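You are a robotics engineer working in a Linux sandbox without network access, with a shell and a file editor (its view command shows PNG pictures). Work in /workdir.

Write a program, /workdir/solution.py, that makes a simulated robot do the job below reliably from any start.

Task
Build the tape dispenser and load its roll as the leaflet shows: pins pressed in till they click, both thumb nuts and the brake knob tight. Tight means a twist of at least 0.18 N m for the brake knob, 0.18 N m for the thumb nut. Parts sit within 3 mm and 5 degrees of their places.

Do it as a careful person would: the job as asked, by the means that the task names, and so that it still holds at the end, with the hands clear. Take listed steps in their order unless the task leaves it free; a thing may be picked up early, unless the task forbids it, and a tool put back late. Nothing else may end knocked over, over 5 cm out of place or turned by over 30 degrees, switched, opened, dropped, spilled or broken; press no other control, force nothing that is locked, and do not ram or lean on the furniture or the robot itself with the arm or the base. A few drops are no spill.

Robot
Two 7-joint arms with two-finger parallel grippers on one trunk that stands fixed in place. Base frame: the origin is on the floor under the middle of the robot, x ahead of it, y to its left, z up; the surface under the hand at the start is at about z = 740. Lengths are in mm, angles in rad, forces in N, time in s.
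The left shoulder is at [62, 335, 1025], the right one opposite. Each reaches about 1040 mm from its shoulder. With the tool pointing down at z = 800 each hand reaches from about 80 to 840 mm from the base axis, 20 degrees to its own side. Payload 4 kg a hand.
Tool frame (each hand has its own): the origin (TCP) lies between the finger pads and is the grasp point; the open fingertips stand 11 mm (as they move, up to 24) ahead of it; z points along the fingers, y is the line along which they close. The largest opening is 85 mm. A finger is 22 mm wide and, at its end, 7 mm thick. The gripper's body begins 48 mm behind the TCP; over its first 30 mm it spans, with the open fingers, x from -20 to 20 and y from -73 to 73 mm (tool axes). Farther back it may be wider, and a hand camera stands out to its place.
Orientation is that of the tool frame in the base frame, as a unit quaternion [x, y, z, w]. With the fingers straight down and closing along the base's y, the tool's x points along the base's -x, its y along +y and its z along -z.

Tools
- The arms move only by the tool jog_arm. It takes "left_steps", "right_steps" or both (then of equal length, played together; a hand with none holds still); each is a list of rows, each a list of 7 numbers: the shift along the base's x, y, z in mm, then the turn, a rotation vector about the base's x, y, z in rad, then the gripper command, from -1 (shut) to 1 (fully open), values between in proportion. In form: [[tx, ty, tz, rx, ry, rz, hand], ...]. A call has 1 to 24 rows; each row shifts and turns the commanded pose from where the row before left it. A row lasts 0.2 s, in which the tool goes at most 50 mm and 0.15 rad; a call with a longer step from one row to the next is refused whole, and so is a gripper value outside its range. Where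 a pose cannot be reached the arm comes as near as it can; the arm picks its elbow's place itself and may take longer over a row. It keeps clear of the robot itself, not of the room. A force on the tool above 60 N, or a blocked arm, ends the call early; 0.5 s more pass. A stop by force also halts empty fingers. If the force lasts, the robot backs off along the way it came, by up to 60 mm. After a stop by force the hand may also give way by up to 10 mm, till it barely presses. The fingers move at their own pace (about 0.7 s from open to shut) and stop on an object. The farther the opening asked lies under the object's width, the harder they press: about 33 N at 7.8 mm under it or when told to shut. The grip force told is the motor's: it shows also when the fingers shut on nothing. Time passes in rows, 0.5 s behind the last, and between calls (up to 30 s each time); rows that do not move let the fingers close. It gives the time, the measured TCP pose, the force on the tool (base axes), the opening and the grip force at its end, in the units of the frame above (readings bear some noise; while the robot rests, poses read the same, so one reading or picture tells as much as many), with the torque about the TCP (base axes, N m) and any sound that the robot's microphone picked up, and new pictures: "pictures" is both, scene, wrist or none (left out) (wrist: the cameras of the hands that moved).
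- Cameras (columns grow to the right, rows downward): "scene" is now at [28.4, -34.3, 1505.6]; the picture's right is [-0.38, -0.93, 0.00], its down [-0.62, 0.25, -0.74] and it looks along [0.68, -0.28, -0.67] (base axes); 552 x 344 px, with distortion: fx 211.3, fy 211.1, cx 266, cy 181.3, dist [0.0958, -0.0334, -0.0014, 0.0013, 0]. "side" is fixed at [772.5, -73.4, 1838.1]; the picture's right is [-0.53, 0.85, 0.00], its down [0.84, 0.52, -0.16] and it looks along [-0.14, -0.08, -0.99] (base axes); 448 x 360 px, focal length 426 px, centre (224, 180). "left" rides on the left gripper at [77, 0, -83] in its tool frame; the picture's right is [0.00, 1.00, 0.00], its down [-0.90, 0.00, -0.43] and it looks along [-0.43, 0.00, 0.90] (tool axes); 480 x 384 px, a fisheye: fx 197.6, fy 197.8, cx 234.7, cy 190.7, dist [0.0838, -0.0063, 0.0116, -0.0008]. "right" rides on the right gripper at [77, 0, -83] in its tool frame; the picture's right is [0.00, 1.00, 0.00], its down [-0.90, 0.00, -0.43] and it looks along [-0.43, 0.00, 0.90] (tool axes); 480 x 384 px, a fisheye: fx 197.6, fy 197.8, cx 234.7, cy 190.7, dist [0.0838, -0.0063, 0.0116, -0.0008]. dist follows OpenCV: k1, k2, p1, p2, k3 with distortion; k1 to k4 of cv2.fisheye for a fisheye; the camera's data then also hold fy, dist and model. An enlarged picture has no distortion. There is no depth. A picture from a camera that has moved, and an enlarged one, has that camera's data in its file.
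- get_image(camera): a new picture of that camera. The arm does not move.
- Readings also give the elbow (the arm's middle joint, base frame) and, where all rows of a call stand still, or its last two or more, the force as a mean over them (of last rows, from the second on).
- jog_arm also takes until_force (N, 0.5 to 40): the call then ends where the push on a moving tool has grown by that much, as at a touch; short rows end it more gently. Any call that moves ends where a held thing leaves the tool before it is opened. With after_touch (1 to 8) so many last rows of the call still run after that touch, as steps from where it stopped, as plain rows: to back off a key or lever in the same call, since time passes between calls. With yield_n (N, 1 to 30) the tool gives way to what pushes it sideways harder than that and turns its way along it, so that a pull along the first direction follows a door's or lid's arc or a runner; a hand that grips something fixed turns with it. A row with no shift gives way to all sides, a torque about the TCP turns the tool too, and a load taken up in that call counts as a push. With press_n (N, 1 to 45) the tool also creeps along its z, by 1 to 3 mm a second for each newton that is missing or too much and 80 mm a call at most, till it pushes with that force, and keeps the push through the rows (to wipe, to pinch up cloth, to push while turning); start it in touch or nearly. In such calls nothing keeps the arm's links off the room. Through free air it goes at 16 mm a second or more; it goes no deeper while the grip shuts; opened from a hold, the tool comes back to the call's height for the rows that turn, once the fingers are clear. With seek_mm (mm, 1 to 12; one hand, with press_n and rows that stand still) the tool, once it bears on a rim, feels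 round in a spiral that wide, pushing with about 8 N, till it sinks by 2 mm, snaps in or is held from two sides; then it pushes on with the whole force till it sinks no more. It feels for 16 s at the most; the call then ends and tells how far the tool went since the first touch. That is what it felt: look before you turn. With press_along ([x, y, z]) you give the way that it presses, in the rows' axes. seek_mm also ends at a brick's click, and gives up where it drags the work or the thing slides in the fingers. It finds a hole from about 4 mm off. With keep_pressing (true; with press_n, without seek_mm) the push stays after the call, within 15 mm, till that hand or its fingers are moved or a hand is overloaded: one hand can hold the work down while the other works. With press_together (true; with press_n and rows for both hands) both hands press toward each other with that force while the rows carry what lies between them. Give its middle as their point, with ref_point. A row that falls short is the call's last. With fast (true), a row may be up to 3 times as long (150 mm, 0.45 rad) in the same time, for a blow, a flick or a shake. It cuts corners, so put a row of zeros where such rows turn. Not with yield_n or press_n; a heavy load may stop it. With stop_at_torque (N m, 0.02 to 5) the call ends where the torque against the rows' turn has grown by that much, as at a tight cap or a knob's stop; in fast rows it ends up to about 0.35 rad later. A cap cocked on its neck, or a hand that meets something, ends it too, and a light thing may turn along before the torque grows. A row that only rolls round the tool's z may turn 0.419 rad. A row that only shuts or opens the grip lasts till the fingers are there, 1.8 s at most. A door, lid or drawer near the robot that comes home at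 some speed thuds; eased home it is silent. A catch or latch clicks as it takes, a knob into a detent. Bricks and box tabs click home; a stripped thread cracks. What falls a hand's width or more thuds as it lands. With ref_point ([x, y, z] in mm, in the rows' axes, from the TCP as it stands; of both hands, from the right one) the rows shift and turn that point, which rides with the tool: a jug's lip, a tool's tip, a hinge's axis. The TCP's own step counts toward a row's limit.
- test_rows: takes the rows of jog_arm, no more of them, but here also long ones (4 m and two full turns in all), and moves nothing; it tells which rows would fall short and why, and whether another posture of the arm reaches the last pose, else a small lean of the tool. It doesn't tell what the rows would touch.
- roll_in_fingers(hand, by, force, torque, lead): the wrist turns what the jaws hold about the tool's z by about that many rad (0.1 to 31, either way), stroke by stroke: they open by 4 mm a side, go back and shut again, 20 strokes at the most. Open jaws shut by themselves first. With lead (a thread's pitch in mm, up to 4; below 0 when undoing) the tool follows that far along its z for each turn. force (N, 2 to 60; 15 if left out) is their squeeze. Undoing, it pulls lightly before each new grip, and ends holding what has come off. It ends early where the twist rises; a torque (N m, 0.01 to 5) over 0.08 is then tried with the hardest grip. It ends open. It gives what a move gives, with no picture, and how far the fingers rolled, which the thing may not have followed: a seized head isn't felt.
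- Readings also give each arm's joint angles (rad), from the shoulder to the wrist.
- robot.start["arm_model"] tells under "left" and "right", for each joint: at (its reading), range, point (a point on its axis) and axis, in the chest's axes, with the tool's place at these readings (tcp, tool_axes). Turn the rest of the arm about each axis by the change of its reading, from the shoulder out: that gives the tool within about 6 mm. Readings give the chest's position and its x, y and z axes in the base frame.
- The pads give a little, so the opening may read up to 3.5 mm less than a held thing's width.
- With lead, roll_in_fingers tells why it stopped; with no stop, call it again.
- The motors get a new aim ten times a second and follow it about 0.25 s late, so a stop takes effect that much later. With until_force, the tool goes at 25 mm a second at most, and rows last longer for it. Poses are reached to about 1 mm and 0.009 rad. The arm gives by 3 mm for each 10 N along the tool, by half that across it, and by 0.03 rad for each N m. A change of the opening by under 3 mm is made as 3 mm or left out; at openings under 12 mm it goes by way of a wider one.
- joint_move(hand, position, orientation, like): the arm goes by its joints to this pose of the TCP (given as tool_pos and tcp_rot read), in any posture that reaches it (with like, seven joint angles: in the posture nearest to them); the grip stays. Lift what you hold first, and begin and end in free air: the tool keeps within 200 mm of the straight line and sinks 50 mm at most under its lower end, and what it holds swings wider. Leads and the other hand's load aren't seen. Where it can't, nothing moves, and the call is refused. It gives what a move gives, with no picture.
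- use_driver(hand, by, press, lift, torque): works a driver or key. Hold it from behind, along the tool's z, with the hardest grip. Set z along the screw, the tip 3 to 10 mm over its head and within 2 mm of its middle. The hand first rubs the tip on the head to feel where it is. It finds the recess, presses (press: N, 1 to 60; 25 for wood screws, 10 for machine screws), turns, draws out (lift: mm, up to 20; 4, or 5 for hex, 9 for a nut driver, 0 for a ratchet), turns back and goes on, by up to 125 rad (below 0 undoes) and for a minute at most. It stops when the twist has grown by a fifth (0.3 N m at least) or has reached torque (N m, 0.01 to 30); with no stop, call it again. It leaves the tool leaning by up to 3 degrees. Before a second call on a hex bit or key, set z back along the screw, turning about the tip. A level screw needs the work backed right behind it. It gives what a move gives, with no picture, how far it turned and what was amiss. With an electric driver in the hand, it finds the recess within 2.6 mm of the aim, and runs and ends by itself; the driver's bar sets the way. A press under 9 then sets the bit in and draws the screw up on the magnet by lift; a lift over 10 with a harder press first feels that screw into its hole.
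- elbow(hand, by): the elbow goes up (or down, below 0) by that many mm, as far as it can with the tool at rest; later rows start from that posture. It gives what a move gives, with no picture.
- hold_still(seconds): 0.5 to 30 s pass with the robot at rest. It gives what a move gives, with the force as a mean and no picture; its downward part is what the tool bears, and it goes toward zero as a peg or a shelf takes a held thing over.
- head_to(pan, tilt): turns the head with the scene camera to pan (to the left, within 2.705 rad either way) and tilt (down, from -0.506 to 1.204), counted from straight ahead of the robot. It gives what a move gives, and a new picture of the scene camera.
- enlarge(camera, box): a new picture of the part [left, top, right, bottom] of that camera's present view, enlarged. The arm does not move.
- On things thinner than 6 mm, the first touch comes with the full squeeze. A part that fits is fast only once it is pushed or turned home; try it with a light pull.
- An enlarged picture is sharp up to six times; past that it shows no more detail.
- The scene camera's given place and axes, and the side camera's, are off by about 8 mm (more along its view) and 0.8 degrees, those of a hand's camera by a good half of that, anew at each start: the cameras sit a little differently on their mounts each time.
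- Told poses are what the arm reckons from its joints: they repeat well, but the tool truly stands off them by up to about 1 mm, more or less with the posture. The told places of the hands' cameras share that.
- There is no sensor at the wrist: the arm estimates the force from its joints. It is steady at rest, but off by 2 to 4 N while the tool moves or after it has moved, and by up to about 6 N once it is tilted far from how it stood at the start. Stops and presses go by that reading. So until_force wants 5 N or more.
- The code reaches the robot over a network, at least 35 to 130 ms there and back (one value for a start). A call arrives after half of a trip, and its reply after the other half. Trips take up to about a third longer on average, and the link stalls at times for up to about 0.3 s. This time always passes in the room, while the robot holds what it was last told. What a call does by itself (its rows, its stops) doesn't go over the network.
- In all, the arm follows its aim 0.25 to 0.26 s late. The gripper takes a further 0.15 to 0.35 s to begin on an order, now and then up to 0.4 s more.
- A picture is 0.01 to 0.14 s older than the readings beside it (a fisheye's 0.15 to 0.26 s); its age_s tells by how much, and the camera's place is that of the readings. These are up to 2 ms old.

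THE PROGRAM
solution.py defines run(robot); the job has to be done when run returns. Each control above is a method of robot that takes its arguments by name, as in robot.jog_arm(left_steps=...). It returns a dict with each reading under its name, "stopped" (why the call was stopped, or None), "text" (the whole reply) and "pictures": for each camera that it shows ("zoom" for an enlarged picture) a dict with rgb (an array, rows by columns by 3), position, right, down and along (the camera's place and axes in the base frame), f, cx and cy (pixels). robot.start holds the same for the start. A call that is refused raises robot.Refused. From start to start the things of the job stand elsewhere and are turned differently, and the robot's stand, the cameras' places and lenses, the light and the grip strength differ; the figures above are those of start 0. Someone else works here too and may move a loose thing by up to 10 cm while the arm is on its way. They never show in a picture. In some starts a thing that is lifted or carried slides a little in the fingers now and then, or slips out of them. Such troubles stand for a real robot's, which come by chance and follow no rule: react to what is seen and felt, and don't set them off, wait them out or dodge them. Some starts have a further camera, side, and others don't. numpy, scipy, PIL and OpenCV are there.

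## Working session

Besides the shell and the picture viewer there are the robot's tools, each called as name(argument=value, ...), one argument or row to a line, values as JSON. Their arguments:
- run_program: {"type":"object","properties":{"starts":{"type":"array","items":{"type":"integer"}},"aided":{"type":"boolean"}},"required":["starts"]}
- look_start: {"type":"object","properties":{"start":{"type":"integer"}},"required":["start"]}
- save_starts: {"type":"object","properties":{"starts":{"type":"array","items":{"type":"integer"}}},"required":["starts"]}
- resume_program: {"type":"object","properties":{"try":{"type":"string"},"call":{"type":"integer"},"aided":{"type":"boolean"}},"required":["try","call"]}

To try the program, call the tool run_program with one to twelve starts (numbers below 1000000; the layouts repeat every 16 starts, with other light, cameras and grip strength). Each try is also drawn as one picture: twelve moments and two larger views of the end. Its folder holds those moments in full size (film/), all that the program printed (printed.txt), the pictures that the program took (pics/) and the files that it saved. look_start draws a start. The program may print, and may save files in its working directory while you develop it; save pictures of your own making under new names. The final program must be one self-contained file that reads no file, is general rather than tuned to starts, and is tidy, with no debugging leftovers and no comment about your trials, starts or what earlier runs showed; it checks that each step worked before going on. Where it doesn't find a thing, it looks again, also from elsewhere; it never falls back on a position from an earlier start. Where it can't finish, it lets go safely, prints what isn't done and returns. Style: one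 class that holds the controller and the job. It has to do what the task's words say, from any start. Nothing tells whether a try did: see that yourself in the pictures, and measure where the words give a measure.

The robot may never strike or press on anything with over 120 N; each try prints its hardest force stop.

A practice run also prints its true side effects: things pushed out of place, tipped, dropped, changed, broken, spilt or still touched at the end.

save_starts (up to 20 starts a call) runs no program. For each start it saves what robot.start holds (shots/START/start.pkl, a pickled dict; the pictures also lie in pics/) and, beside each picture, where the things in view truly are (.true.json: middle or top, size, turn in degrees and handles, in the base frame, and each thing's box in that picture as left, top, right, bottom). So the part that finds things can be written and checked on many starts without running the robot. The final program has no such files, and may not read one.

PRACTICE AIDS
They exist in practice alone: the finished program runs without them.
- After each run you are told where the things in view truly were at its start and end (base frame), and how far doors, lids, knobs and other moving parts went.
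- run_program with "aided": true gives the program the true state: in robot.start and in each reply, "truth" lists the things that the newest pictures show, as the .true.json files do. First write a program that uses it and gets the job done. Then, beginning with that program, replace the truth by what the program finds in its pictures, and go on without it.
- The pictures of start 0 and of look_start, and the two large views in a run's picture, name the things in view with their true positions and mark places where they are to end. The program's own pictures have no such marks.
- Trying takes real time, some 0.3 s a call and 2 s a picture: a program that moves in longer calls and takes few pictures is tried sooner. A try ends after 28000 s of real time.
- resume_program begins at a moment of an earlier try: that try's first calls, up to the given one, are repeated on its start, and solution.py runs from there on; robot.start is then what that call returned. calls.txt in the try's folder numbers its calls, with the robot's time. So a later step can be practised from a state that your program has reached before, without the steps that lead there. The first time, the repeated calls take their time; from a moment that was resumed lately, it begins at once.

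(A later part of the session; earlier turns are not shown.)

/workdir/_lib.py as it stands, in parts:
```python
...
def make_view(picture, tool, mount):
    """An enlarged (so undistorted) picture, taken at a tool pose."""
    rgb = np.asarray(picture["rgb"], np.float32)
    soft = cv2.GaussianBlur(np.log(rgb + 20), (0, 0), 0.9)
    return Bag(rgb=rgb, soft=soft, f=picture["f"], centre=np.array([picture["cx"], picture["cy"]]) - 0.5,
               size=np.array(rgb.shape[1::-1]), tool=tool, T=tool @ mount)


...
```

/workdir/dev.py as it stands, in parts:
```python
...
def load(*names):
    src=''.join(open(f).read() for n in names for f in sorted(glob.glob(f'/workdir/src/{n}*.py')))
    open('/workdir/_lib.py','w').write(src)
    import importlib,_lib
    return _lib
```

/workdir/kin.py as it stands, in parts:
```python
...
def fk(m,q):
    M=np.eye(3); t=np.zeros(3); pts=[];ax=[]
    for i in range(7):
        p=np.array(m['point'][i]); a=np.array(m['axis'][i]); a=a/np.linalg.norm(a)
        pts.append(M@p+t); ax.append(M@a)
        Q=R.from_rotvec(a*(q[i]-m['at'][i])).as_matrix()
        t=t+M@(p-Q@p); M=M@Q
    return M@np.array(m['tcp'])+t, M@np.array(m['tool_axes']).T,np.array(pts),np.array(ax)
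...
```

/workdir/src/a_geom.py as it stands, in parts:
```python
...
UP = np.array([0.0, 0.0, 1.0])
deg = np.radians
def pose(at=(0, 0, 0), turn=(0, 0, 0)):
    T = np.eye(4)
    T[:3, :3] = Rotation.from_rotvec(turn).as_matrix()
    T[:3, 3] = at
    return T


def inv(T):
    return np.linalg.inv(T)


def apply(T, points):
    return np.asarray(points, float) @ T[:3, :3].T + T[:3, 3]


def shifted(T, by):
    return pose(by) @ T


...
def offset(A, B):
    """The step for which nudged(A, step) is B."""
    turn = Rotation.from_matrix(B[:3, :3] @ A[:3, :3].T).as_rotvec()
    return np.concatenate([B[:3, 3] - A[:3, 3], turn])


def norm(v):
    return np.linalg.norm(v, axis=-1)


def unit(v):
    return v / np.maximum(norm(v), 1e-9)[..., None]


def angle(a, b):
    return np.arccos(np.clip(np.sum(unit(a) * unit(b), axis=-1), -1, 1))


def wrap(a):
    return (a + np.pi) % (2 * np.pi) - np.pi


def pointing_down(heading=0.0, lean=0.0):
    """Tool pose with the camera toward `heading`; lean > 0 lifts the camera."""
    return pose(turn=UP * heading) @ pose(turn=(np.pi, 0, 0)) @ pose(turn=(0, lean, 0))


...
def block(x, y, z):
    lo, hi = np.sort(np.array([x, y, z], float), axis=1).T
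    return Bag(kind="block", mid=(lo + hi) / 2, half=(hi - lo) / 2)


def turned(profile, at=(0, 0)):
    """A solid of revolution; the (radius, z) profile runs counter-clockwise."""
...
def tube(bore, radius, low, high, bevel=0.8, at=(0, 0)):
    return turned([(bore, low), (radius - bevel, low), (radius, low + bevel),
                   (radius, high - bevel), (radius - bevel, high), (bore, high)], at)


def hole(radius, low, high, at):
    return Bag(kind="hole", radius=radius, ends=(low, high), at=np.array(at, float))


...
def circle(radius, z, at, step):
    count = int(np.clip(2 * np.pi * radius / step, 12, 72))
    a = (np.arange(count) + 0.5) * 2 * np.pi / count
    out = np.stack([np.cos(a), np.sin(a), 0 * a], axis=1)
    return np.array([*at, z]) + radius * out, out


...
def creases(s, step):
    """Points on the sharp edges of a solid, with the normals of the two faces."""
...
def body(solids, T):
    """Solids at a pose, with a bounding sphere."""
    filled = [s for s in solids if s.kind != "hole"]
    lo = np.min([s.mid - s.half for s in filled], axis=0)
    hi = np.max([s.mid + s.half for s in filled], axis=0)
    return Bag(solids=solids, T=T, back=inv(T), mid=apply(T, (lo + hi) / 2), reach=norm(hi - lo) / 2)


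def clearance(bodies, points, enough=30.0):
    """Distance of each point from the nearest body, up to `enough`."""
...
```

View /workdir/pics/a.png

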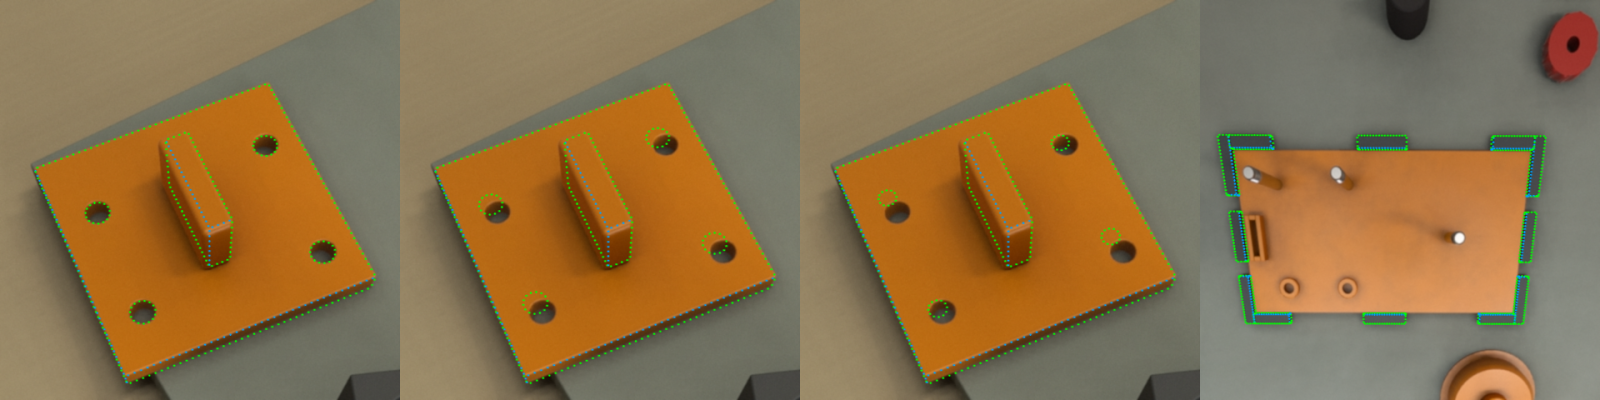

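```bash
cd /workdir; cat > src/c_kit.py <<'E'
# ----------------------------------------------------------------------------
# The kit. Its frame lies under the middle of the side plate, on the board:
# x toward the leaflet, y toward the wiper's slot. A part's frame is at its foot.
# ----------------------------------------------------------------------------

TABLE_Z = 740.0
BOARD_THICKNESS = 12.0
BOARD_X, BOARD_Y = (-145, 185), (-430, 430)
STUDS = ((36, 80), (36, 26))
BOSSES = ((-38, 78), (-38, 30))
SPINDLE = (0, -52)
SLOT = (0, 99)
PIN_HOLDERS = ((-90, 200), (-90, 260))
WIPER_HOLDER = (-90, 330)
WASHER_STAND = (130, -200)


def slot_walls(at, low, high):
    x, y = at
    return [wall for s in (-1, 1) for wall in (
        block((x - 15.6, x + 15.6), (y + 2.6 * s, y + 5.6 * s), (low, high)),
        block((x + 12.6 * s, x + 15.6 * s), (y - 2.6, y + 2.6), (low, high)))]


def knurled(radius, neck, height):
    rib = radius + 0.4
    return turned([(4.3, 0), (neck - 0.6, 0), (neck, 0.6), (neck, 3.4), (radius, 3.4), (rib, 4.4),
                   (rib, height - 1), (radius, height), (4.3, height)])


SIDE_PLATE = [
    block((-58, 58), (-110, 110), (0, 6)),
    *(turned([(0, 6), (4, 6), (4, 74), (3, 76), (0, 76)], at) for at in (*STUDS, SPINDLE)),
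    *(turned([(4.2, 6), (8, 6), (8, 11.2), (7.2, 12), (4.2, 12)], at) for at in BOSSES),
    *slot_walls(SLOT, 6, 18)]
NEST = [
    *(block((59 * s, 67 * s), y, (0, 8)) for s in (-1, 1) for y in ((-111, -81), (-18, 18), (81, 111))),
    *(block(x, (111 * s, 119 * s), (0, 8)) for s in (-1, 1) for x in ((-67, -29), (-18, 18), (29, 67)))]
HOLDERS = [
    *([tube(4.4, 11, 0, 20, at=at)] for at in PIN_HOLDERS),
    slot_walls(WIPER_HOLDER, 0, 14),
    [block((WASHER_STAND[0] - 30, WASHER_STAND[0] + 30), (WASHER_STAND[1] - 6, WASHER_STAND[1] + 6), (0, 8))]]
BOARD = [block(BOARD_X, BOARD_Y, (-BOARD_THICKNESS, 0))]
TABLE = [block((-450, 450), (-800, 800), (-80, -BOARD_THICKNESS))]
LEAFLET = [block((0, 100), (-700, 700), (0, 300))]
LEAFLET_POSE = pose((232, 0, -BOARD_THICKNESS), (0, 0.25, 0))


def kind(name, colour, solids, holds, entry, spins=24, flips=False, stands=True, screws=False):
    """holds: (turn about z, offset along the closing line, width, lowest z, highest z,
    half length) of each place that the jaws can take; entry: the height over the board
    at which the part meets what it goes onto; spins, flips: its symmetry."""
    shape = body(solids, np.eye(4))
    height = 2 * shape.mid[2]
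    twins = [pose(turn=UP * 2 * np.pi * i / spins) for i in range(spins)]
    if flips:
        twins += [t @ pose(UP * height, (np.pi, 0, 0)) for t in twins]
    return Bag(name=name, colour=colour, solids=solids, holds=holds, entry=entry, height=height,
               mid=shape.mid, reach=shape.reach, round=spins > 2, flips=flips, stands=stands,
               screws=screws, twins=np.array(twins),
               skin=np.vstack([c[0] for s in solids if s.kind != "hole" for c in creases(s, 6)]))


PIN = kind("axle pin", "steel",
           [turned([(0, 0), (2.5, 0), (4, 2.5), (4, 63.5), (2.5, 66), (0, 66)])],
           [(0, 0, 8, 36, 63, 0)], 12, flips=True, stands=False)
PRESSURE_ROLLER = kind("pressure roller", "black", [tube(4.5, 14, 0, 44)],
                       [(0, 0, 28, 16, 43, 0)], 72, flips=True)
GUIDE_ROLLER = kind("guide roller", "white", [tube(4.5, 10, 0, 44)],
                    [(0, 0, 20, 16, 43, 0)], 72, flips=True)
HAND_GRIP = kind("hand grip", "black",
                 [block((-12, 12), (-40, 40), (0, 52)), hole(4.7, 0, 52, (0, 27)), hole(4.7, 0, 52, (0, -27))],
                 [(np.pi / 2, 0, 24, 22, 52, 8), (0, 0, 80, 16, 44, 8)], 76, spins=2, flips=True)
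WIPER = kind("tape wiper", "blue", [block((-12, 12), (-2, 2), (0, 50))],
             [(0, 0, 4, 26, 50, 4), (np.pi / 2, 0, 24, 26, 50, 2)], 18, spins=2, flips=True, stands=False)
CHEEK = kind("cheek plate", "orange",
             [block((-52, 52), (-50, 50), (0, 5)), block((-6, 6), (-20, 20), (5, 21)),
              *(hole(4.85, 0, 5, (x + 2, y - 58)) for x, y in (*STUDS, *BOSSES))],
             [(np.pi / 2, 0, 12, 7, 21, 6)], 76, spins=1)
NUT = kind("thumb nut", "black", [knurled(12, 8.6, 15)], [(0, 0, 24.5, 3.4, 15, 0)], 76, screws=True)
WASHER = kind("brake washer", "white", [tube(4.6, 17, 0, 4, 0.6)], [(0, 0, 34, 0, 4, 0)], 76, flips=True)
HUB = kind("roll hub", "orange",
           [turned([(4.5, 0), (44, 0), (44, 3), (37.6, 3), (37.6, 23.6), (34, 29), (13.5, 29),
                    (13.5, 43.2), (12.7, 44), (4.5, 44)])],
           [(0, 0, 27, 31, 44, 0)], 76)
ROLL = kind("tape roll", "green", [tube(38.1, 50, 0, 48), hole(41.1, 0, 48, (0, 0))],
            [(0, 44, 12, 29, 48, 0), (0, -44, 12, 29, 48, 0)], 39, flips=True)
COLLAR = kind("brake collar", "brass", [tube(4.6, 11, 0, 12)], [(0, 0, 22, 1, 11.5, 0)], 76, flips=True)
KNOB = kind("brake knob", "red", [knurled(16, 11, 18)], [(0, 0, 32.5, 3.4, 18, 0)], 76, screws=True)

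# The leaflet's steps in order: what goes where, and where the kit holds it, if anywhere.
STEPS = (
    (PIN, (*BOSSES[1], 6), (*PIN_HOLDERS[0], 0)),
    (PIN, (*BOSSES[0], 6), (*PIN_HOLDERS[1], 0)),
    (GUIDE_ROLLER, (*BOSSES[1], 12), None),
    (PRESSURE_ROLLER, (*BOSSES[0], 12), None),
    (HAND_GRIP, (36, 53, 6), None),
    (WIPER, (*SLOT, 6), (*WIPER_HOLDER, 0)),
    (CHEEK, (-2, 58, 58), None),
    (NUT, (*STUDS[0], 63), None),
    (NUT, (*STUDS[1], 63), None),
    (WASHER, (*SPINDLE, 6), (*WASHER_STAND, 8)),
    (HUB, (*SPINDLE, 10), None),
    (ROLL, (*SPINDLE, 13), None),
    (COLLAR, (*SPINDLE, 54), None),
    (KNOB, (*SPINDLE, 66), None))


E
cat > src/d_arm.py <<'E'
# ----------------------------------------------------------------------------
# The arm and its hand
# ----------------------------------------------------------------------------

HANDS = ("right", "left")
OPEN = 85.0
CAMERA_MOUNT = pose((77, 0, -83), (0, deg(-25.5), 0)) @ pose(turn=UP * np.pi / 2)


def fingertip(gap):
    """How far the fingertips stand ahead of the TCP at an opening."""
    return np.sqrt(57.5 ** 2 - (gap / 2 - 5.7) ** 2) - 33


def finger_solids(gap):
    tip, g = fingertip(gap), gap / 2
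    return [solid for s in (-1, 1) for solid in (
        block((-11, 11), (s * g, s * (g + 6.5)), (tip - 37.5, tip)),
        block((-9, 9), (s * (g + 6.5), s * (g + 13.5)), (tip - 37.5, tip - 6)),
        block((-19, 19), (s * (g + 1), s * (g + 15)), (tip - 52, tip - 37.5)),
        block((-14, 14), (s * (g + 15), s * (g + 32)), (tip - 58, tip - 39)))]


def lattice(x, y, z, step):
    axes = [np.linspace(a, b, int(np.ceil(abs(b - a) / step)) + 1) for a, b in (x, y, z)]
    return np.stack(np.meshgrid(*axes), axis=-1).reshape(-1, 3)


def pad_points(gap):
    """Points on the ends of the fingers, whose corners are rounded."""
    tip, g = fingertip(gap), gap / 2
    return np.vstack([points for s in (-1, 1) for points in (
        lattice((-8.5, 8.5), (s * g, s * (g + 6.5)), (tip, tip), 8.5),
        lattice((-11, 11), (s * g, s * (g + 6.5)), (tip - 2.5, tip - 18), 22),
        lattice((-9, 9), (s * (g + 13.5),) * 2, (tip - 6, tip - 6), 9))])


def hull_points(gap):
    """Points on the rest of the hand: linkage, palm, cameras and wrist."""
    tip, g = fingertip(gap), gap / 2
    wrist = [circle(r, z, (0, 0), 25)[0] for r, z in ((38, -102), (38, -135), (40, -170), (42, -215), (48, -270),
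                                                      (52, -310))]
    sides = [points for s in (-1, 1) for points in (
        lattice((-11, 11), (s * g, s * (g + 13.5)), (tip - 27, tip - 27), 11),
        lattice((-19, 19), (s * (g + 1), s * (g + 15)), (tip - 38, tip - 38), 14),
        lattice((-14, 14), (s * (g + 31),) * 2, (tip - 40, tip - 55), 15),
        lattice((-14, 14), (s * 68,) * 2, (-65, -90), 28))]
    return np.vstack([*wrist, *sides, lattice((-16, 16), (-30, 30), (-48, -48), 10),
                      lattice((-20, 20), (-42, 42), (-75, -75), 28),
                      lattice((58, 98), (-18, 18), (-80, -118), 20),
                      lattice((78, 78), (-46, 46), (-140, -170), 31)])


def arm_lengths(model, chest):
    points = np.array(model["point"], float)
    side = -np.sign(model["axis"][0][2])
    return Bag(shoulder=np.array([*points[0, :2], points[1, 2]]) + chest, side=side,
               upper=norm(points[3] - points[1]), fore=norm(points[5] - points[3]),
               tool=norm(np.array(model["tcp"]) - points[5]), limits=np.array(model["range"])[:, 1])


def posture(arm, T):
    """Joint angles, elbow up, for tool poses, and the room that is left to the
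    nearest limit (rad; below 0 where a pose is out of reach)."""
    wrist = T[..., :3, 3] - arm.tool * T[..., :3, 2] - arm.shoulder
    span, flat = norm(wrist), norm(wrist[..., :2])
    bearing = np.arctan2(wrist[..., 1], wrist[..., 0])
    bend = np.arccos(np.clip((span ** 2 - arm.upper ** 2 - arm.fore ** 2) / (2 * arm.upper * arm.fore), -1, 1))
    lift = np.arctan2(flat, wrist[..., 2]) - np.arctan2(arm.fore * np.sin(bend), arm.upper + arm.fore * np.cos(bend))
    cb, sb, cf, sf = np.cos(bearing), np.sin(bearing), np.cos(lift + bend), np.sin(lift + bend)
    forearm = np.stack([np.stack(row, axis=-1) for row in (
        (cb * cf, sb * cf, -sf), (-sb, cb, 0 * cb), (cb * sf, sb * sf, cf))], axis=-2)
    M = forearm @ T[..., :3, :3] * (-1, -1, 1)
    sign = np.where(M[..., 0, 2] >= 0, 1, -1)
    swing = np.arctan2(sign * M[..., 1, 2], sign * M[..., 0, 2])
    pitch = sign * np.arccos(np.clip(M[..., 2, 2], -1, 1))
    roll = np.arctan2(sign * M[..., 2, 1], -sign * M[..., 2, 0])
    joints = np.stack([-arm.side * bearing, lift, 0 * lift, bend,
                       arm.side * swing, pitch, arm.side * roll], axis=-1)
    room = (arm.limits - np.abs(joints) - (0.3, 0.1, 0, 0.08, 0, 0.08, 0.4)).min(axis=-1)
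    room = np.minimum(room, arm.limits[6] - 0.4 - np.abs(wrap(swing + roll)))
    return joints, np.minimum(room, (arm.upper + arm.fore - 9 - span) / 60)


def swing_and_heading(arm, T):
    """A tool's turn as a lean from straight down and a heading; the heading is
    unwrapped round the way that the arm points, as the wrist has to turn."""
    z = T[:3, 2]
    swing = unit(np.cross(-UP, z)) * angle(-UP, z)
    x = Rotation.from_rotvec(-swing).apply(T[:3, 0])
    wrist = T[:3, 3] - arm.tool * z - arm.shoulder
    bearing = np.arctan2(wrist[1], wrist[0])
    return np.array([*swing, bearing + wrap(np.arctan2(x[1], x[0]) - bearing)])


def between(arm, A, B, shift, turn):
    """Poses after A up to B, in steps no longer than `shift` and `turn`."""
    a, b = (np.concatenate([T[:3, 3], swing_and_heading(arm, T)]) for T in (A, B))
    if norm(offset(A, B)[3:]) < 0.2:
        b[6] = a[6] + wrap(b[6] - a[6])
    count = int(max(norm(b[:3] - a[:3]) / shift, (norm(b[3:6] - a[3:6]) + abs(b[6] - a[6])) / turn)) + 1
    return [pose(v[:3], v[3:6]) @ pointing_down(v[6]) for v in np.linspace(a, b, count + 1)[1:]]


def pulled_in(arm, T):
    """T, brought nearer to the shoulder if it lies beyond the arm's stretch."""
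    wrist = T[:3, 3] - arm.tool * T[:3, 2] - arm.shoulder
    most = np.sqrt(max((arm.upper + arm.fore - 14) ** 2 - wrist[2] ** 2, 0))
    excess = max(norm(wrist[:2]) - most, 0)
    return shifted(T, np.append(-excess * unit(wrist[:2]), 0))


E
cat > src/f_ctl.py <<'E'
class DispenserBuilder:
    """Builds the tape dispenser with two arms and their hand cameras."""

    def __init__(self, robot):
        self.robot = robot
        self.state = dict(robot.start)
        chest = np.array(robot.start["chest position"])
        self.arm = {h: arm_lengths(robot.start["arm_model"][h], chest) for h in HANDS}
        self.lens = {h: robot.start["pictures"][h] for h in HANDS}
        self.mount = {h: CAMERA_MOUNT for h in HANDS}
        self.opening = {h: OPEN for h in HANDS}
        self.active = None
        self.kit = pose((600, 0, TABLE_Z + BOARD_THICKNESS))
        self.plate = None
        self.parts = [Bag(kind=k, goal=pose(goal), store=store, T=None, done=False) for k, goal, store in STEPS]
        self.held = None

    # ---- moving ------------------------------------------------------------

    def call(self, control, **arguments):
        reply = getattr(self.robot, control)(**arguments)
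        self.state.update(reply)
        return reply

    def tool(self, hand):
        turn = Rotation.from_quat(self.state[f"{hand}_tcp_rot"]).as_rotvec()
        return pose(self.state[f"{hand}_tool_pos"], turn)

    def gap(self, hand):
        return self.state[f"{hand}_finger_gap"]

    def jog(self, hand, steps, **options):
        """Plays steps (shift and turn) with the present grip; returns the last reply."""
        grip = float(np.clip(2 * self.opening[hand] / OPEN - 1, -1, 1))
        rows = [[*map(float, step), grip] for step in steps]
        for first in range(0, len(rows), 24):
            reply = self.call("jog_arm", pictures="none", **{f"{hand}_steps": rows[first:first + 24]}, **options)
            if reply["stopped"] or "out of reach" in reply["text"]:
                break
        return reply

    def set_opening(self, hand, opening):
        self.opening[hand] = opening
        self.jog(hand, [np.zeros(6)])

    def follow(self, hand, corners, shift=45.0, turn=0.14, **options):
        """Goes in straight lines through poses, and rests briefly at each."""
        last, steps = self.tool(hand), []
        for corner in corners:
            for T in between(self.arm[hand], last, corner, shift, turn):
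                steps.append(offset(last, T))
                last = T
            steps.append(np.zeros(6))
        return self.jog(hand, steps, **options)

    def is_at(self, hand, T, tolerance=4.0):
        miss = offset(self.tool(hand), T)
        return norm(miss[:3]) < tolerance and norm(miss[3:]) < 0.04

    def swing_to(self, hand, T):
        """Goes by the joints, into the elbow-up posture."""
        self.call("joint_move", hand=hand, position=T[:3, 3].tolist(),
                  orientation=Rotation.from_matrix(T[:3, :3]).as_quat().tolist(),
                  like=posture(self.arm[hand], T)[0].tolist())

    def rest_pose(self, hand):
        side = self.arm[hand].side
        return pose((380, 470 * side, TABLE_Z + 290)) @ pointing_down(0.4 * side)

    def use(self, hand):
        """Only one arm is over the table at a time."""
        other = self.active
        if other not in (None, hand):
            self.travel(other, self.rest_pose(other))
        self.active = hand

    def world(self, without=None):
        """What the hand has to keep off, and what may hide a part."""
        fixed = [body(s, self.kit) for s in (TABLE, BOARD, NEST, *HOLDERS)]
        fixed.append(body(LEAFLET, self.kit @ LEAFLET_POSE))
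        if self.plate is not None and without is not SIDE_PLATE:
            fixed.append(body(SIDE_PLATE, self.plate))
        held = self.held.part if self.held else None
        return fixed + [body(p.kind.solids, p.T) for p in self.parts
                        if p.T is not None and p is not without and p is not held]

    def room(self, hand, poses, world):
        """The least distance of the hand, and what it holds, from the world at each pose."""
        points = [pad_points(self.gap(hand)), hull_points(self.gap(hand))]
        if self.held and hand == self.held.hand:
            points.append(apply(self.held.T, self.held.part.kind.skin))
        return clearance(world, spread(np.array(poses), np.vstack(points))).min(axis=1)

    def route(self, hand, goal):
        """The lowest way to a pose that keeps clear of everything."""
        arm, start, world = self.arm[hand], self.tool(hand), self.world()
        needed = min(20.0, self.room(hand, [start, goal], world).min() - 1.5)
        for level in (None, 110, 140, 170, 200, 240):
            corners = [goal]
            if level:
                corners = [pulled_in(arm, shifted(T, UP * max(self.kit[2, 3] + level - T[2, 3], 0)))
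                           for T in (start, goal)] + corners
            legs = [between(arm, a, b, 10, 0.1) for a, b in zip([start] + corners, corners)]
            crossing = 20.0 if level else needed
            if all(self.room(hand, leg, world).min() >= (crossing if i == 1 else needed)
                   for i, leg in enumerate(legs)):
                break
        return [b for a, b in zip([start] + corners, corners) if norm(offset(a, b)) > 0.02] or [goal]

    def travel(self, hand, goal):
        """Goes to a pose in free air. If the joints run out on the way, the arm
        changes its posture high over the table and comes down from there."""
        pace = dict(shift=30.0, turn=0.12) if self.held else {}
        for attempt in range(3):
            self.follow(hand, self.route(hand, goal), **pace)
            self.check_hold()
            if self.is_at(hand, goal):
                return
            if attempt or "out of reach" in self.state["text"]:
                high = [pulled_in(self.arm[hand], shifted(T, UP * max(self.kit[2, 3] + 230 - T[2, 3], 0)))
                        for T in (self.tool(hand), goal)]
                self.follow(hand, high[:1], **pace)
                try:
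                    self.swing_to(hand, high[1])
                except self.robot.Refused:
                    self.swing_to(hand, self.rest_pose(hand))
        raise Setback("the arm did not get to a pose")

    # ---- looking -----------------------------------------------------------

    def picture(self, hand, points):
        """An enlarged picture that takes in the given points."""
        lens, tool = self.lens[hand], self.tool(hand)
        p = apply(inv(tool @ self.mount[hand]), points)
        flat = np.clip(p[:, :2] / np.maximum(p[:, 2:], 1), -1.6, 1.6)
        mid, half = (flat.max(axis=0) + flat.min(axis=0)) / 2, max(np.ptp(flat, axis=0).max() / 2, 0.19)
        corners = mid + half * np.array([[-1, -1], [1, -1], [-1, 1], [1, 1]])
        K = np.array([[lens["f"], 0, lens["cx"]], [0, lens["fy"], lens["cy"]], [0, 0, 1]])
        u, v = cv2.fisheye.distortPoints(corners[None], K, np.array(lens["dist"], float))[0].T
        height, width = lens["rgb"].shape[:2]
        left, top = np.clip([max(u[0], u[2]), max(v[0], v[1])], 0, (width - 40, height - 40))
        right, bottom = np.clip([min(u[1], u[3]), min(v[2], v[3])], (left + 40, top + 40), (width, height))
        reply = self.robot.enlarge(camera=hand, box=[int(round(b)) for b in (left, top, right, bottom)])
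        view = make_view(reply["pictures"]["zoom"], tool, self.mount[hand])
        view.hand, view.fingers = hand, body(finger_solids(self.gap(hand)) + PALM, tool)
        return view

    def camera_pose(self, target, heading, lean, aside, distance):
        """The tool pose that sees a target from a distance, `aside` rad off the
        tool's z toward the fingers."""
        T = pointing_down(heading, lean)
        ray = T[:3, :3] @ (-np.sin(aside), 0, np.cos(aside))
        return shifted(T, target - distance * ray - T[:3, :3] @ CAMERA_MOUNT[:3, 3])

    def look_from(self, hand, T):
        self.use(hand)
        self.travel(hand, pulled_in(self.arm[hand], T))
        self.jog(hand, [np.zeros(6)])

    def tile_views(self, hand, tiles=(100, 380)):
        """Wide pictures of this hand's half of the board, each from two places."""
        side, views = self.arm[hand].side, {y: [] for y in tiles}
        stations = [self.kit @ pose((-90, side * y, 300)) @ pointing_down(0, 0.12) for y in (120, 380)]
        for station in sorted(stations, key=lambda T: norm(T[:3, 3] - self.tool(hand)[:3, 3])):
            self.look_from(hand, station)
            for y in tiles:
                area = lattice((-230, 220), (side * y - 170, side * y + 170), (0, 0), 450)
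                views[y].append(self.picture(hand, apply(self.kit, area)))
        return list(views.values())

    def plate_views(self, hand):
        """The side plate from several heights and sides."""
        target, arm = apply(self.plate, (0, 0, 20)), self.arm[hand]
        bearing = np.arctan2(*(target - arm.shoulder)[1::-1])
        views = []
        for heading, lean, aside, far in ((-1.5, 0, 0.3, 250), (-1.0, 0.45, 0, 270), (0, 0.1, 0.1, 360),
                                          (0, 0.55, -0.05, 280), (1.5, 0, 0.3, 250)):
            self.look_from(hand, self.camera_pose(target, bearing + heading, lean, aside, far))
            views.append(self.picture(hand, apply(self.plate, lattice((-70, 70), (-122, 122), (0, 0), 300))))
        return views

E
python3 - <<'E'
s=open('/workdir/src/a_geom.py').read()
s=s.replace('''def shifted(T, by):''','''def spread(poses, points):
    """The points at each of many poses."""
    return points @ np.swapaxes(poses[..., :3, :3], -1, -2) + poses[..., None, :3, 3]


def shifted(T, by):''')
open('/workdir/src/a_geom.py','w').write(s)
s=open('/workdir/src/d_arm.py').read()
s=s.replace('''np.pi / 2)

''','''np.pi / 2)
PALM = [block((-19, 19), (-68, 68), (-100, -46))]

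''',1)
open('/workdir/src/d_arm.py','w').write(s)
E
cat > devtail.py <<'E'

# ---- dev ----
import pickle, time as _time
class Recorder:
    def __init__(s,robot):
        s._r=robot; s.start=robot.start; s.Refused=robot.Refused; s.n=0; s.f=open('log.pkl','wb'); s._dump('start',{},robot.start)
    def _dump(s,name,k,r):
        r=dict(r)
        if 'pictures' in r: r['pictures']={c:{**p,'rgb':cv2.imencode('.png',np.asarray(p['rgb'],np.uint8))[1]} for c,p in r['pictures'].items()}
        pickle.dump((name,k,r),s.f); s.f.flush()
    def __getattr__(s,name):
        def f(**k):
            s.n+=1
            try: r=getattr(s._r,name)(**k)
            except s.Refused as e:
                print('  ! refused',name,e); s._dump(name,k,{'refused':str(e)}); raise
            s._dump(name,k,r)
            ex=[l for l in r['text'].split('\n') if not l.startswith(('left_','right_','chest','head pan','time:')) and 'joints allow' not in l and 'of its own' not in l]
            if ex: print(f'  [{s.n}] {name} t={r.get("time")}',' | '.join(ex)[:330])
            return r
        return f
E
cat > collect_tail.py <<'E'
class Setback(Exception): pass
def run(robot):
    b=DispenserBuilder(Recorder(robot)); b.check_hold=lambda:None
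    c=[t for t in robot.start['truth'] if t['name']=='side plate'][0]['centre']
    for h in HANDS: b.swing_to(h,b.rest_pose(h))
    out={}
    b.look_from('right',pose((500,-60,TABLE_Z+310))@pointing_down(0,.12))
    out['first']=b.picture('right',lattice((380,820),(-330,330),(758,758),700))
    b.kit=b.plate=pose((c[0],c[1],752))
    for h in HANDS:
        out['cal',h]=b.plate_views(h); out['tiles',h]=b.tile_views(h)
    def strip(v):
        if isinstance(v,list): return [strip(x) for x in v]
        return dict(rgb=cv2.imencode('.png',v.rgb.astype(np.uint8))[1],f=v.f,cx=v.centre[0]+.5,cy=v.centre[1]+.5,tool=v.tool,hand=v.hand)
    pickle.dump({k:strip(v) for k,v in out.items()},open('views.pkl','wb'))
E
cat src/[a-f]_*.py devtail.py collect_tail.py > solution.py; python3 -c "
import solution as S,numpy as np,pickle
st=pickle.load(open('shots/0/start.pkl','rb'))
from kin import fk
for h in S.HANDS:
    arm=S.arm_lengths(st['arm_model'][h],np.array(st['chest position']))
    for T in (S.pose((600,0,850))@S.pointing_down(1,.4),S.pose((400,100,800))@S.pointing_down(-.5,.9)):
        q,room=S.posture(arm,T); p,M,_,_=fk(st['arm_model'][h],q); print(q.round(2),room.round(2),(p+[0,0,1024.8]-T[:3,3]).round(1),abs(M-T[:3,:3]).max().round(4))
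print(S.CAMERA_MOUNT.round(2),len(S.hull_points(30)),len(S.pad_points(30)))
"; df -h /workdir | tail -1
```

```text
[ 0.45  0.74  0.    1.52 -0.39  0.57  0.85] 0.93 [-0.7  1.1  0.2] 0.0
[ 1.34  1.04  0.    1.42  0.94  1.21 -2.44] 0.22 [-1.2 -0.2 -0. ] 0.0001
[ 0.74  0.99  0.    0.98  0.41  1.27 -1.88] 0.69 [-1.  -1.1 -0.1] 0.0002
[ 0.73  1.02  0.    2.76 -0.18 -1.53 -0.14] -0.31 [-0.8 -1.2  0. ] 0.0001
[[  0.    -0.9   -0.43  77.  ]
 [  1.     0.     0.     0.  ]
 [  0.    -0.43   0.9  -83.  ]
 [  0.     0.     0.     1.  ]] 209 34
/dev/vda        252G  1.6G   80G   2% /
```

```bash
cd /workdir && ls && wc -l src/*.py *.py && cat src/a_geom.py src/b_vis.py
```

```text
_lib.py
base.py
cal11.pkl
cal_r.pkl
collect_tail.py
dev.py
devtail.py
kin.py
m1.py
m2.py
m3.py
m4.py
m5.py
m6.py
m7.py
mont.py
pics
runs
shots
solution.py
src
start0
tt.py
util_run.py
   223 src/a_geom.py
    94 src/b_vis.py
   108 src/c_kit.py
   113 src/d_arm.py
   181 src/f_ctl.py
   312 _lib.py
    61 base.py
    15 collect_tail.py
     8 dev.py
    21 devtail.py
    25 kin.py
    21 m1.py
    11 m2.py
    75 m3.py
    11 m4.py
    29 m5.py
    37 m6.py
    22 m7.py
     9 mont.py
   755 solution.py
    24 tt.py
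    16 util_run.py
  2171 total
import itertools
from types import SimpleNamespace as Bag

import cv2
import numpy as np
from scipy import ndimage
from scipy.spatial.transform import Rotation

# ----------------------------------------------------------------------------
# Poses: 4 x 4 matrices, mm and rad
# ----------------------------------------------------------------------------

UP = np.array([0.0, 0.0, 1.0])
deg = np.radians


def pose(at=(0, 0, 0), turn=(0, 0, 0)):
    T = np.eye(4)
    T[:3, :3] = Rotation.from_rotvec(turn).as_matrix()
    T[:3, 3] = at
    return T


def inv(T):
    return np.linalg.inv(T)


def apply(T, points):
    return np.asarray(points, float) @ T[:3, :3].T + T[:3, 3]


def spread(poses, points):
    """The points at each of many poses."""
    return points @ np.swapaxes(poses[..., :3, :3], -1, -2) + poses[..., None, :3, 3]


def shifted(T, by):
    return pose(by) @ T


def nudged(T, step):
    """T shifted by step[:3] and turned by step[3:] about its own origin."""
    N = pose(T[:3, 3] + step[:3], step[3:])
    N[:3, :3] = N[:3, :3] @ T[:3, :3]
    return N


def offset(A, B):
    """The step for which nudged(A, step) is B."""
    turn = Rotation.from_matrix(B[:3, :3] @ A[:3, :3].T).as_rotvec()
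    return np.concatenate([B[:3, 3] - A[:3, 3], turn])


def norm(v):
    return np.linalg.norm(v, axis=-1)


def unit(v):
    return v / np.maximum(norm(v), 1e-9)[..., None]


def angle(a, b):
    return np.arccos(np.clip(np.sum(unit(a) * unit(b), axis=-1), -1, 1))


def wrap(a):
    return (a + np.pi) % (2 * np.pi) - np.pi


def pointing_down(heading=0.0, lean=0.0):
    """Tool pose with the camera toward `heading`; lean > 0 lifts the camera."""
    return pose(turn=UP * heading) @ pose(turn=(np.pi, 0, 0)) @ pose(turn=(0, lean, 0))


# ----------------------------------------------------------------------------
# Solids: blocks, turned shapes and the rims of drilled holes
# ----------------------------------------------------------------------------

GRID = 0.125


def block(x, y, z):
    lo, hi = np.sort(np.array([x, y, z], float), axis=1).T
    return Bag(kind="block", mid=(lo + hi) / 2, half=(hi - lo) / 2)


def turned(profile, at=(0, 0)):
    """A solid of revolution; the (radius, z) profile runs counter-clockwise."""
    profile = np.array(profile, float)
    radius, low, high = profile[:, 0].max(), profile[:, 1].min(), profile[:, 1].max()
    origin = np.array([0.0, low - 2])
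    inside = np.zeros((int((high - low + 4) / GRID) + 1, int((radius + 2) / GRID) + 1), np.uint8)
    cv2.fillPoly(inside, [np.round((profile - origin) / GRID).astype(np.int32)], 1)
    table = ndimage.distance_transform_edt(1 - inside) - ndimage.distance_transform_edt(inside)
    return Bag(kind="turned", profile=profile, at=np.array(at, float), origin=origin,
               table=table * GRID, mid=np.array([*at, (low + high) / 2]),
               half=np.array([radius, radius, (high - low) / 2]))


def tube(bore, radius, low, high, bevel=0.8, at=(0, 0)):
    return turned([(bore, low), (radius - bevel, low), (radius, low + bevel),
                   (radius, high - bevel), (radius - bevel, high), (bore, high)], at)


def hole(radius, low, high, at):
    return Bag(kind="hole", radius=radius, ends=(low, high), at=np.array(at, float))


def distance(solids, points):
    """Signed distance of points from a union of solids."""
    best = np.full(points.shape[:-1], np.inf)
    for s in solids:
        if s.kind == "block":
            q = np.abs(points - s.mid) - s.half
            d = norm(np.maximum(q, 0)) + np.minimum(q.max(axis=-1), 0)
        elif s.kind == "turned":
            r = np.hypot(points[..., 0] - s.at[0], points[..., 1] - s.at[1]) / GRID
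            z = (points[..., 2] - s.origin[1]) / GRID
            col = np.minimum(r + 0.5, s.table.shape[1] - 1).astype(int)
            row = np.clip(z + 0.5, 0, s.table.shape[0] - 1).astype(int)
            d = s.table[row, col] + GRID * np.maximum(np.hypot(r - col, z - row) - 0.75, 0)
        else:
            continue
        best = np.minimum(best, d)
    return best


def circle(radius, z, at, step):
    count = int(np.clip(2 * np.pi * radius / step, 12, 72))
    a = (np.arange(count) + 0.5) * 2 * np.pi / count
    out = np.stack([np.cos(a), np.sin(a), 0 * a], axis=1)
    return np.array([*at, z]) + radius * out, out


def line(a, b, step):
    count = int(np.clip(norm(b - a) / step, 1, 40))
    return a + (b - a) * ((np.arange(count) + 0.5) / count)[:, None]


def creases(s, step):
    """Points on the sharp edges of a solid, with the normals of the two faces."""
    if s.kind == "block":
        axes = np.eye(3)
        for k, a, b in itertools.product(range(3), (-1, 1), (-1, 1)):
            n1, n2 = a * axes[k - 1], b * axes[k - 2]
            mid = s.mid + (n1 + n2) * s.half
            yield line(mid - axes[k] * s.half, mid + axes[k] * s.half, step), n1, n2
    elif s.kind == "hole":
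        for z, face in zip(s.ends, (-UP, UP)):
            points, out = circle(s.radius, z, s.at, step)
            yield points, face, -out
    else:
        run = np.roll(s.profile, -1, axis=0) - s.profile
        normals = unit(run[:, ::-1] * (1, -1))
        for i, (r, z) in enumerate(s.profile):
            if r > 0:
                points, out = circle(r, z, s.at, step)
                n1, n2 = (n[0] * out + n[1] * UP for n in (normals[i - 1], normals[i]))
                yield points, n1, n2


def flanks(s, eye, step):
    """The straight outlines of a turned solid, as seen from `eye`."""
    toward = eye[:2] - s.at
    for a, b in zip(s.profile, np.roll(s.profile, -1, axis=0)):
        if b[1] - a[1] < 2 or a[0] == 0:
            continue
        nr, nz = unit(np.array([b[1] - a[1], a[0] - b[0]]))
        cos = (nr * a[0] - nz * (eye[2] - a[1])) / (nr * max(norm(toward), 1e-6))
        if abs(cos) < 1:
            for side in (-1, 1):
                t = np.arctan2(toward[1], toward[0]) + side * np.arccos(cos)
                out = np.array([np.cos(t), np.sin(t), 0])
                p, q = (np.array([*s.at, z]) + r * out for r, z in (a, b))
                yield line(p, q, step), unit(q - p), nr * out + nz * UP


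def outline(solids, eye, step):
    """Edge points that face `eye`: places, directions, outward normals, and
    whether each is a silhouette (rather than a fold between two seen faces)."""
    pieces = []
    for s in solids:
        cache = vars(s).setdefault("edges", {})
        if step not in cache:
            rows = [np.hstack(np.broadcast_arrays(*c)) for c in creases(s, step)]
            cache[step] = np.vstack(rows)
        p, n1, n2 = np.split(cache[step], 3, axis=1)
        ray = unit(eye - p)
        a, b = np.sum(n1 * ray, axis=1), np.sum(n2 * ray, axis=1)
        rim = (np.minimum(a, b) <= 0) | (s.kind == "hole")
        seen = (a if s.kind == "hole" else np.maximum(a, b)) > 0.02
        pieces.append(np.column_stack([p, np.cross(n1, n2), n1 + n2, rim])[seen])
        if s.kind == "turned":
            for points, along, out in flanks(s, eye, step):
                pieces.append(np.hstack([points, np.tile([*along, *out, 1], (len(points), 1))]))
    table = np.vstack(pieces)
    return table[:, :3], unit(table[:, 3:6]), unit(table[:, 6:9]), table[:, 9] > 0


def body(solids, T):
    """Solids at a pose, with a bounding sphere."""
    filled = [s for s in solids if s.kind != "hole"]
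    lo = np.min([s.mid - s.half for s in filled], axis=0)
    hi = np.max([s.mid + s.half for s in filled], axis=0)
    return Bag(solids=solids, T=T, back=inv(T), mid=apply(T, (lo + hi) / 2), reach=norm(hi - lo) / 2)


def clearance(bodies, points, enough=30.0):
    """Distance of each point from the nearest body, up to `enough`."""
    best = np.full(points.shape[:-1], enough)
    for b in bodies:
        near = norm(points - b.mid) < b.reach + enough
        if near.any():
            best[near] = np.minimum(best[near], distance(b.solids, apply(b.back, points[near])))
    return best


def hidden(bodies, points, eye):
    depths = np.cumsum(np.linspace(0.6, 5.0, 42))
    along = points[:, None] + unit(eye - points)[:, None] * depths[:, None]
    return clearance(bodies, along, 1.0).min(axis=1) < -0.25


# ----------------------------------------------------------------------------
# Pictures: projecting, finding edges, fitting solids to them
# ----------------------------------------------------------------------------


def make_view(picture, tool, mount):
    """An enlarged (so undistorted) picture, taken at a tool pose."""
    rgb = np.asarray(picture["rgb"], np.float32)
    soft = cv2.GaussianBlur(np.log(rgb + 20), (0, 0), 0.9)
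    return Bag(rgb=rgb, soft=soft, f=picture["f"], centre=np.array([picture["cx"], picture["cy"]]) - 0.5,
               size=np.array(rgb.shape[1::-1]), tool=tool, T=tool @ mount)


def project(view, points):
    p = apply(inv(view.T), points)
    return view.centre + view.f * p[..., :2] / np.maximum(p[..., 2:], 1.0)


def sight_lines(view, pixels):
    flat = (np.asarray(pixels, float) - view.centre) / view.f
    return unit(np.concatenate([flat, np.ones_like(flat[..., :1])], axis=-1) @ view.T[:3, :3].T)


def on_level(view, pixels, z):
    ray, eye = sight_lines(view, pixels), view.T[:3, 3]
    return eye + ray * ((z - eye[2]) / np.minimum(ray[..., 2], -1e-3))[..., None]


def within(view, pixels, margin=3):
    return np.all((pixels >= margin) & (pixels <= view.size - 1 - margin), axis=-1)


def sample(image, pixels):
    grid = np.asarray(pixels, np.float32)
    return cv2.remap(image, grid[..., 0], grid[..., 1], cv2.INTER_LINEAR, borderMode=cv2.BORDER_REPLICATE)


def seen_edges(view, solids, T, others, step):
    """The edges of a thing that should show in a view."""
    eye = view.T[:3, 3]
    own, along, out, rim = outline(solids, apply(inv(T), eye), step)
    points = apply(T, own)
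    pixels = project(view, points)
    keep = within(view, pixels)
    keep[keep] = ~hidden([body(solids, T), *others], points[keep], eye)
    own, along, out, rim, pixels = (a[keep] for a in (own, along, out, rim, pixels))
    normal = unit((project(view, apply(T, own + 0.1 * along)) - pixels)[:, ::-1] * (1, -1))
    outward = project(view, apply(T, own + 0.1 * out)) - pixels
    normal *= np.where(np.sum(normal * outward, axis=1) < 0, -1, 1)[:, None]
    return Bag(view=view, own=own, pixels=pixels, normal=normal, rim=rim,
               scale=view.f / norm(apply(T, own) - eye))


def match_edges(e, span):
    """Looks up to `span` pixels across each edge for the step in the picture."""
    across = np.arange(-np.ceil(span) - 2, np.ceil(span) + 3)
    sideways = np.array([-1.5, 0, 1.5])[:, None, None, None] * (e.normal[:, ::-1] * (1, -1))[:, None]
    grid = e.pixels[:, None] + across[:, None] * e.normal[:, None]
    colours = np.mean([sample(e.view.soft, grid + s) for s in sideways], axis=0)
    slope = norm(colours[:, 2:] - colours[:, :-2]) / 2
    left, mid, right = slope[:, :-2], slope[:, 1:-1], slope[:, 2:]
    strength = mid / (mid + 0.05)
    rating = np.where((mid >= left) & (mid > right), strength, 0) * np.exp(-0.7 * (across[2:-2] / span) ** 2)
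    rows, best = np.arange(len(rating)), rating.argmax(axis=1)
    l, m, r = left[rows, best], mid[rows, best], right[rows, best]
    shift = across[2:-2][best] + np.clip((l - r) / np.minimum(2 * (l + r - 2 * m), -1e-6), -0.5, 0.5)
    e.found = e.pixels + shift[:, None] * e.normal
    e.shift = shift
    e.strength = np.where(rating[rows, best] > 0, np.clip((m - 0.012) / 0.04, 0, 1), 0)
    return e


def misses(e, T):
    return np.sum((project(e.view, apply(T, e.own)) - e.found) * e.normal, axis=1)


def robust_solve(residuals, weights, prior, start, width):
    """Gauss-Newton with Cauchy weights; `prior` gives further, plain residuals."""
    x = np.array(start, float)
    probes = 1e-4 * np.eye(len(x))
    for _ in range(3):
        r, p = residuals(x), prior(x)
        J = np.stack([residuals(x + d) - r for d in probes], axis=1) / 1e-4
        P = np.stack([prior(x + d) - p for d in probes], axis=1) / 1e-4
        step = np.zeros(len(x))
        for _ in range(3):
            w = weights / (1 + ((r + J @ step) / width) ** 2) / width ** 2
            step = -np.linalg.solve(J.T @ (J * w[:, None]) + P.T @ P, J.T @ (w * r) + P.T @ p)
        x += step
        if np.abs(J @ step).max() < 0.3:
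            break
    return x
```

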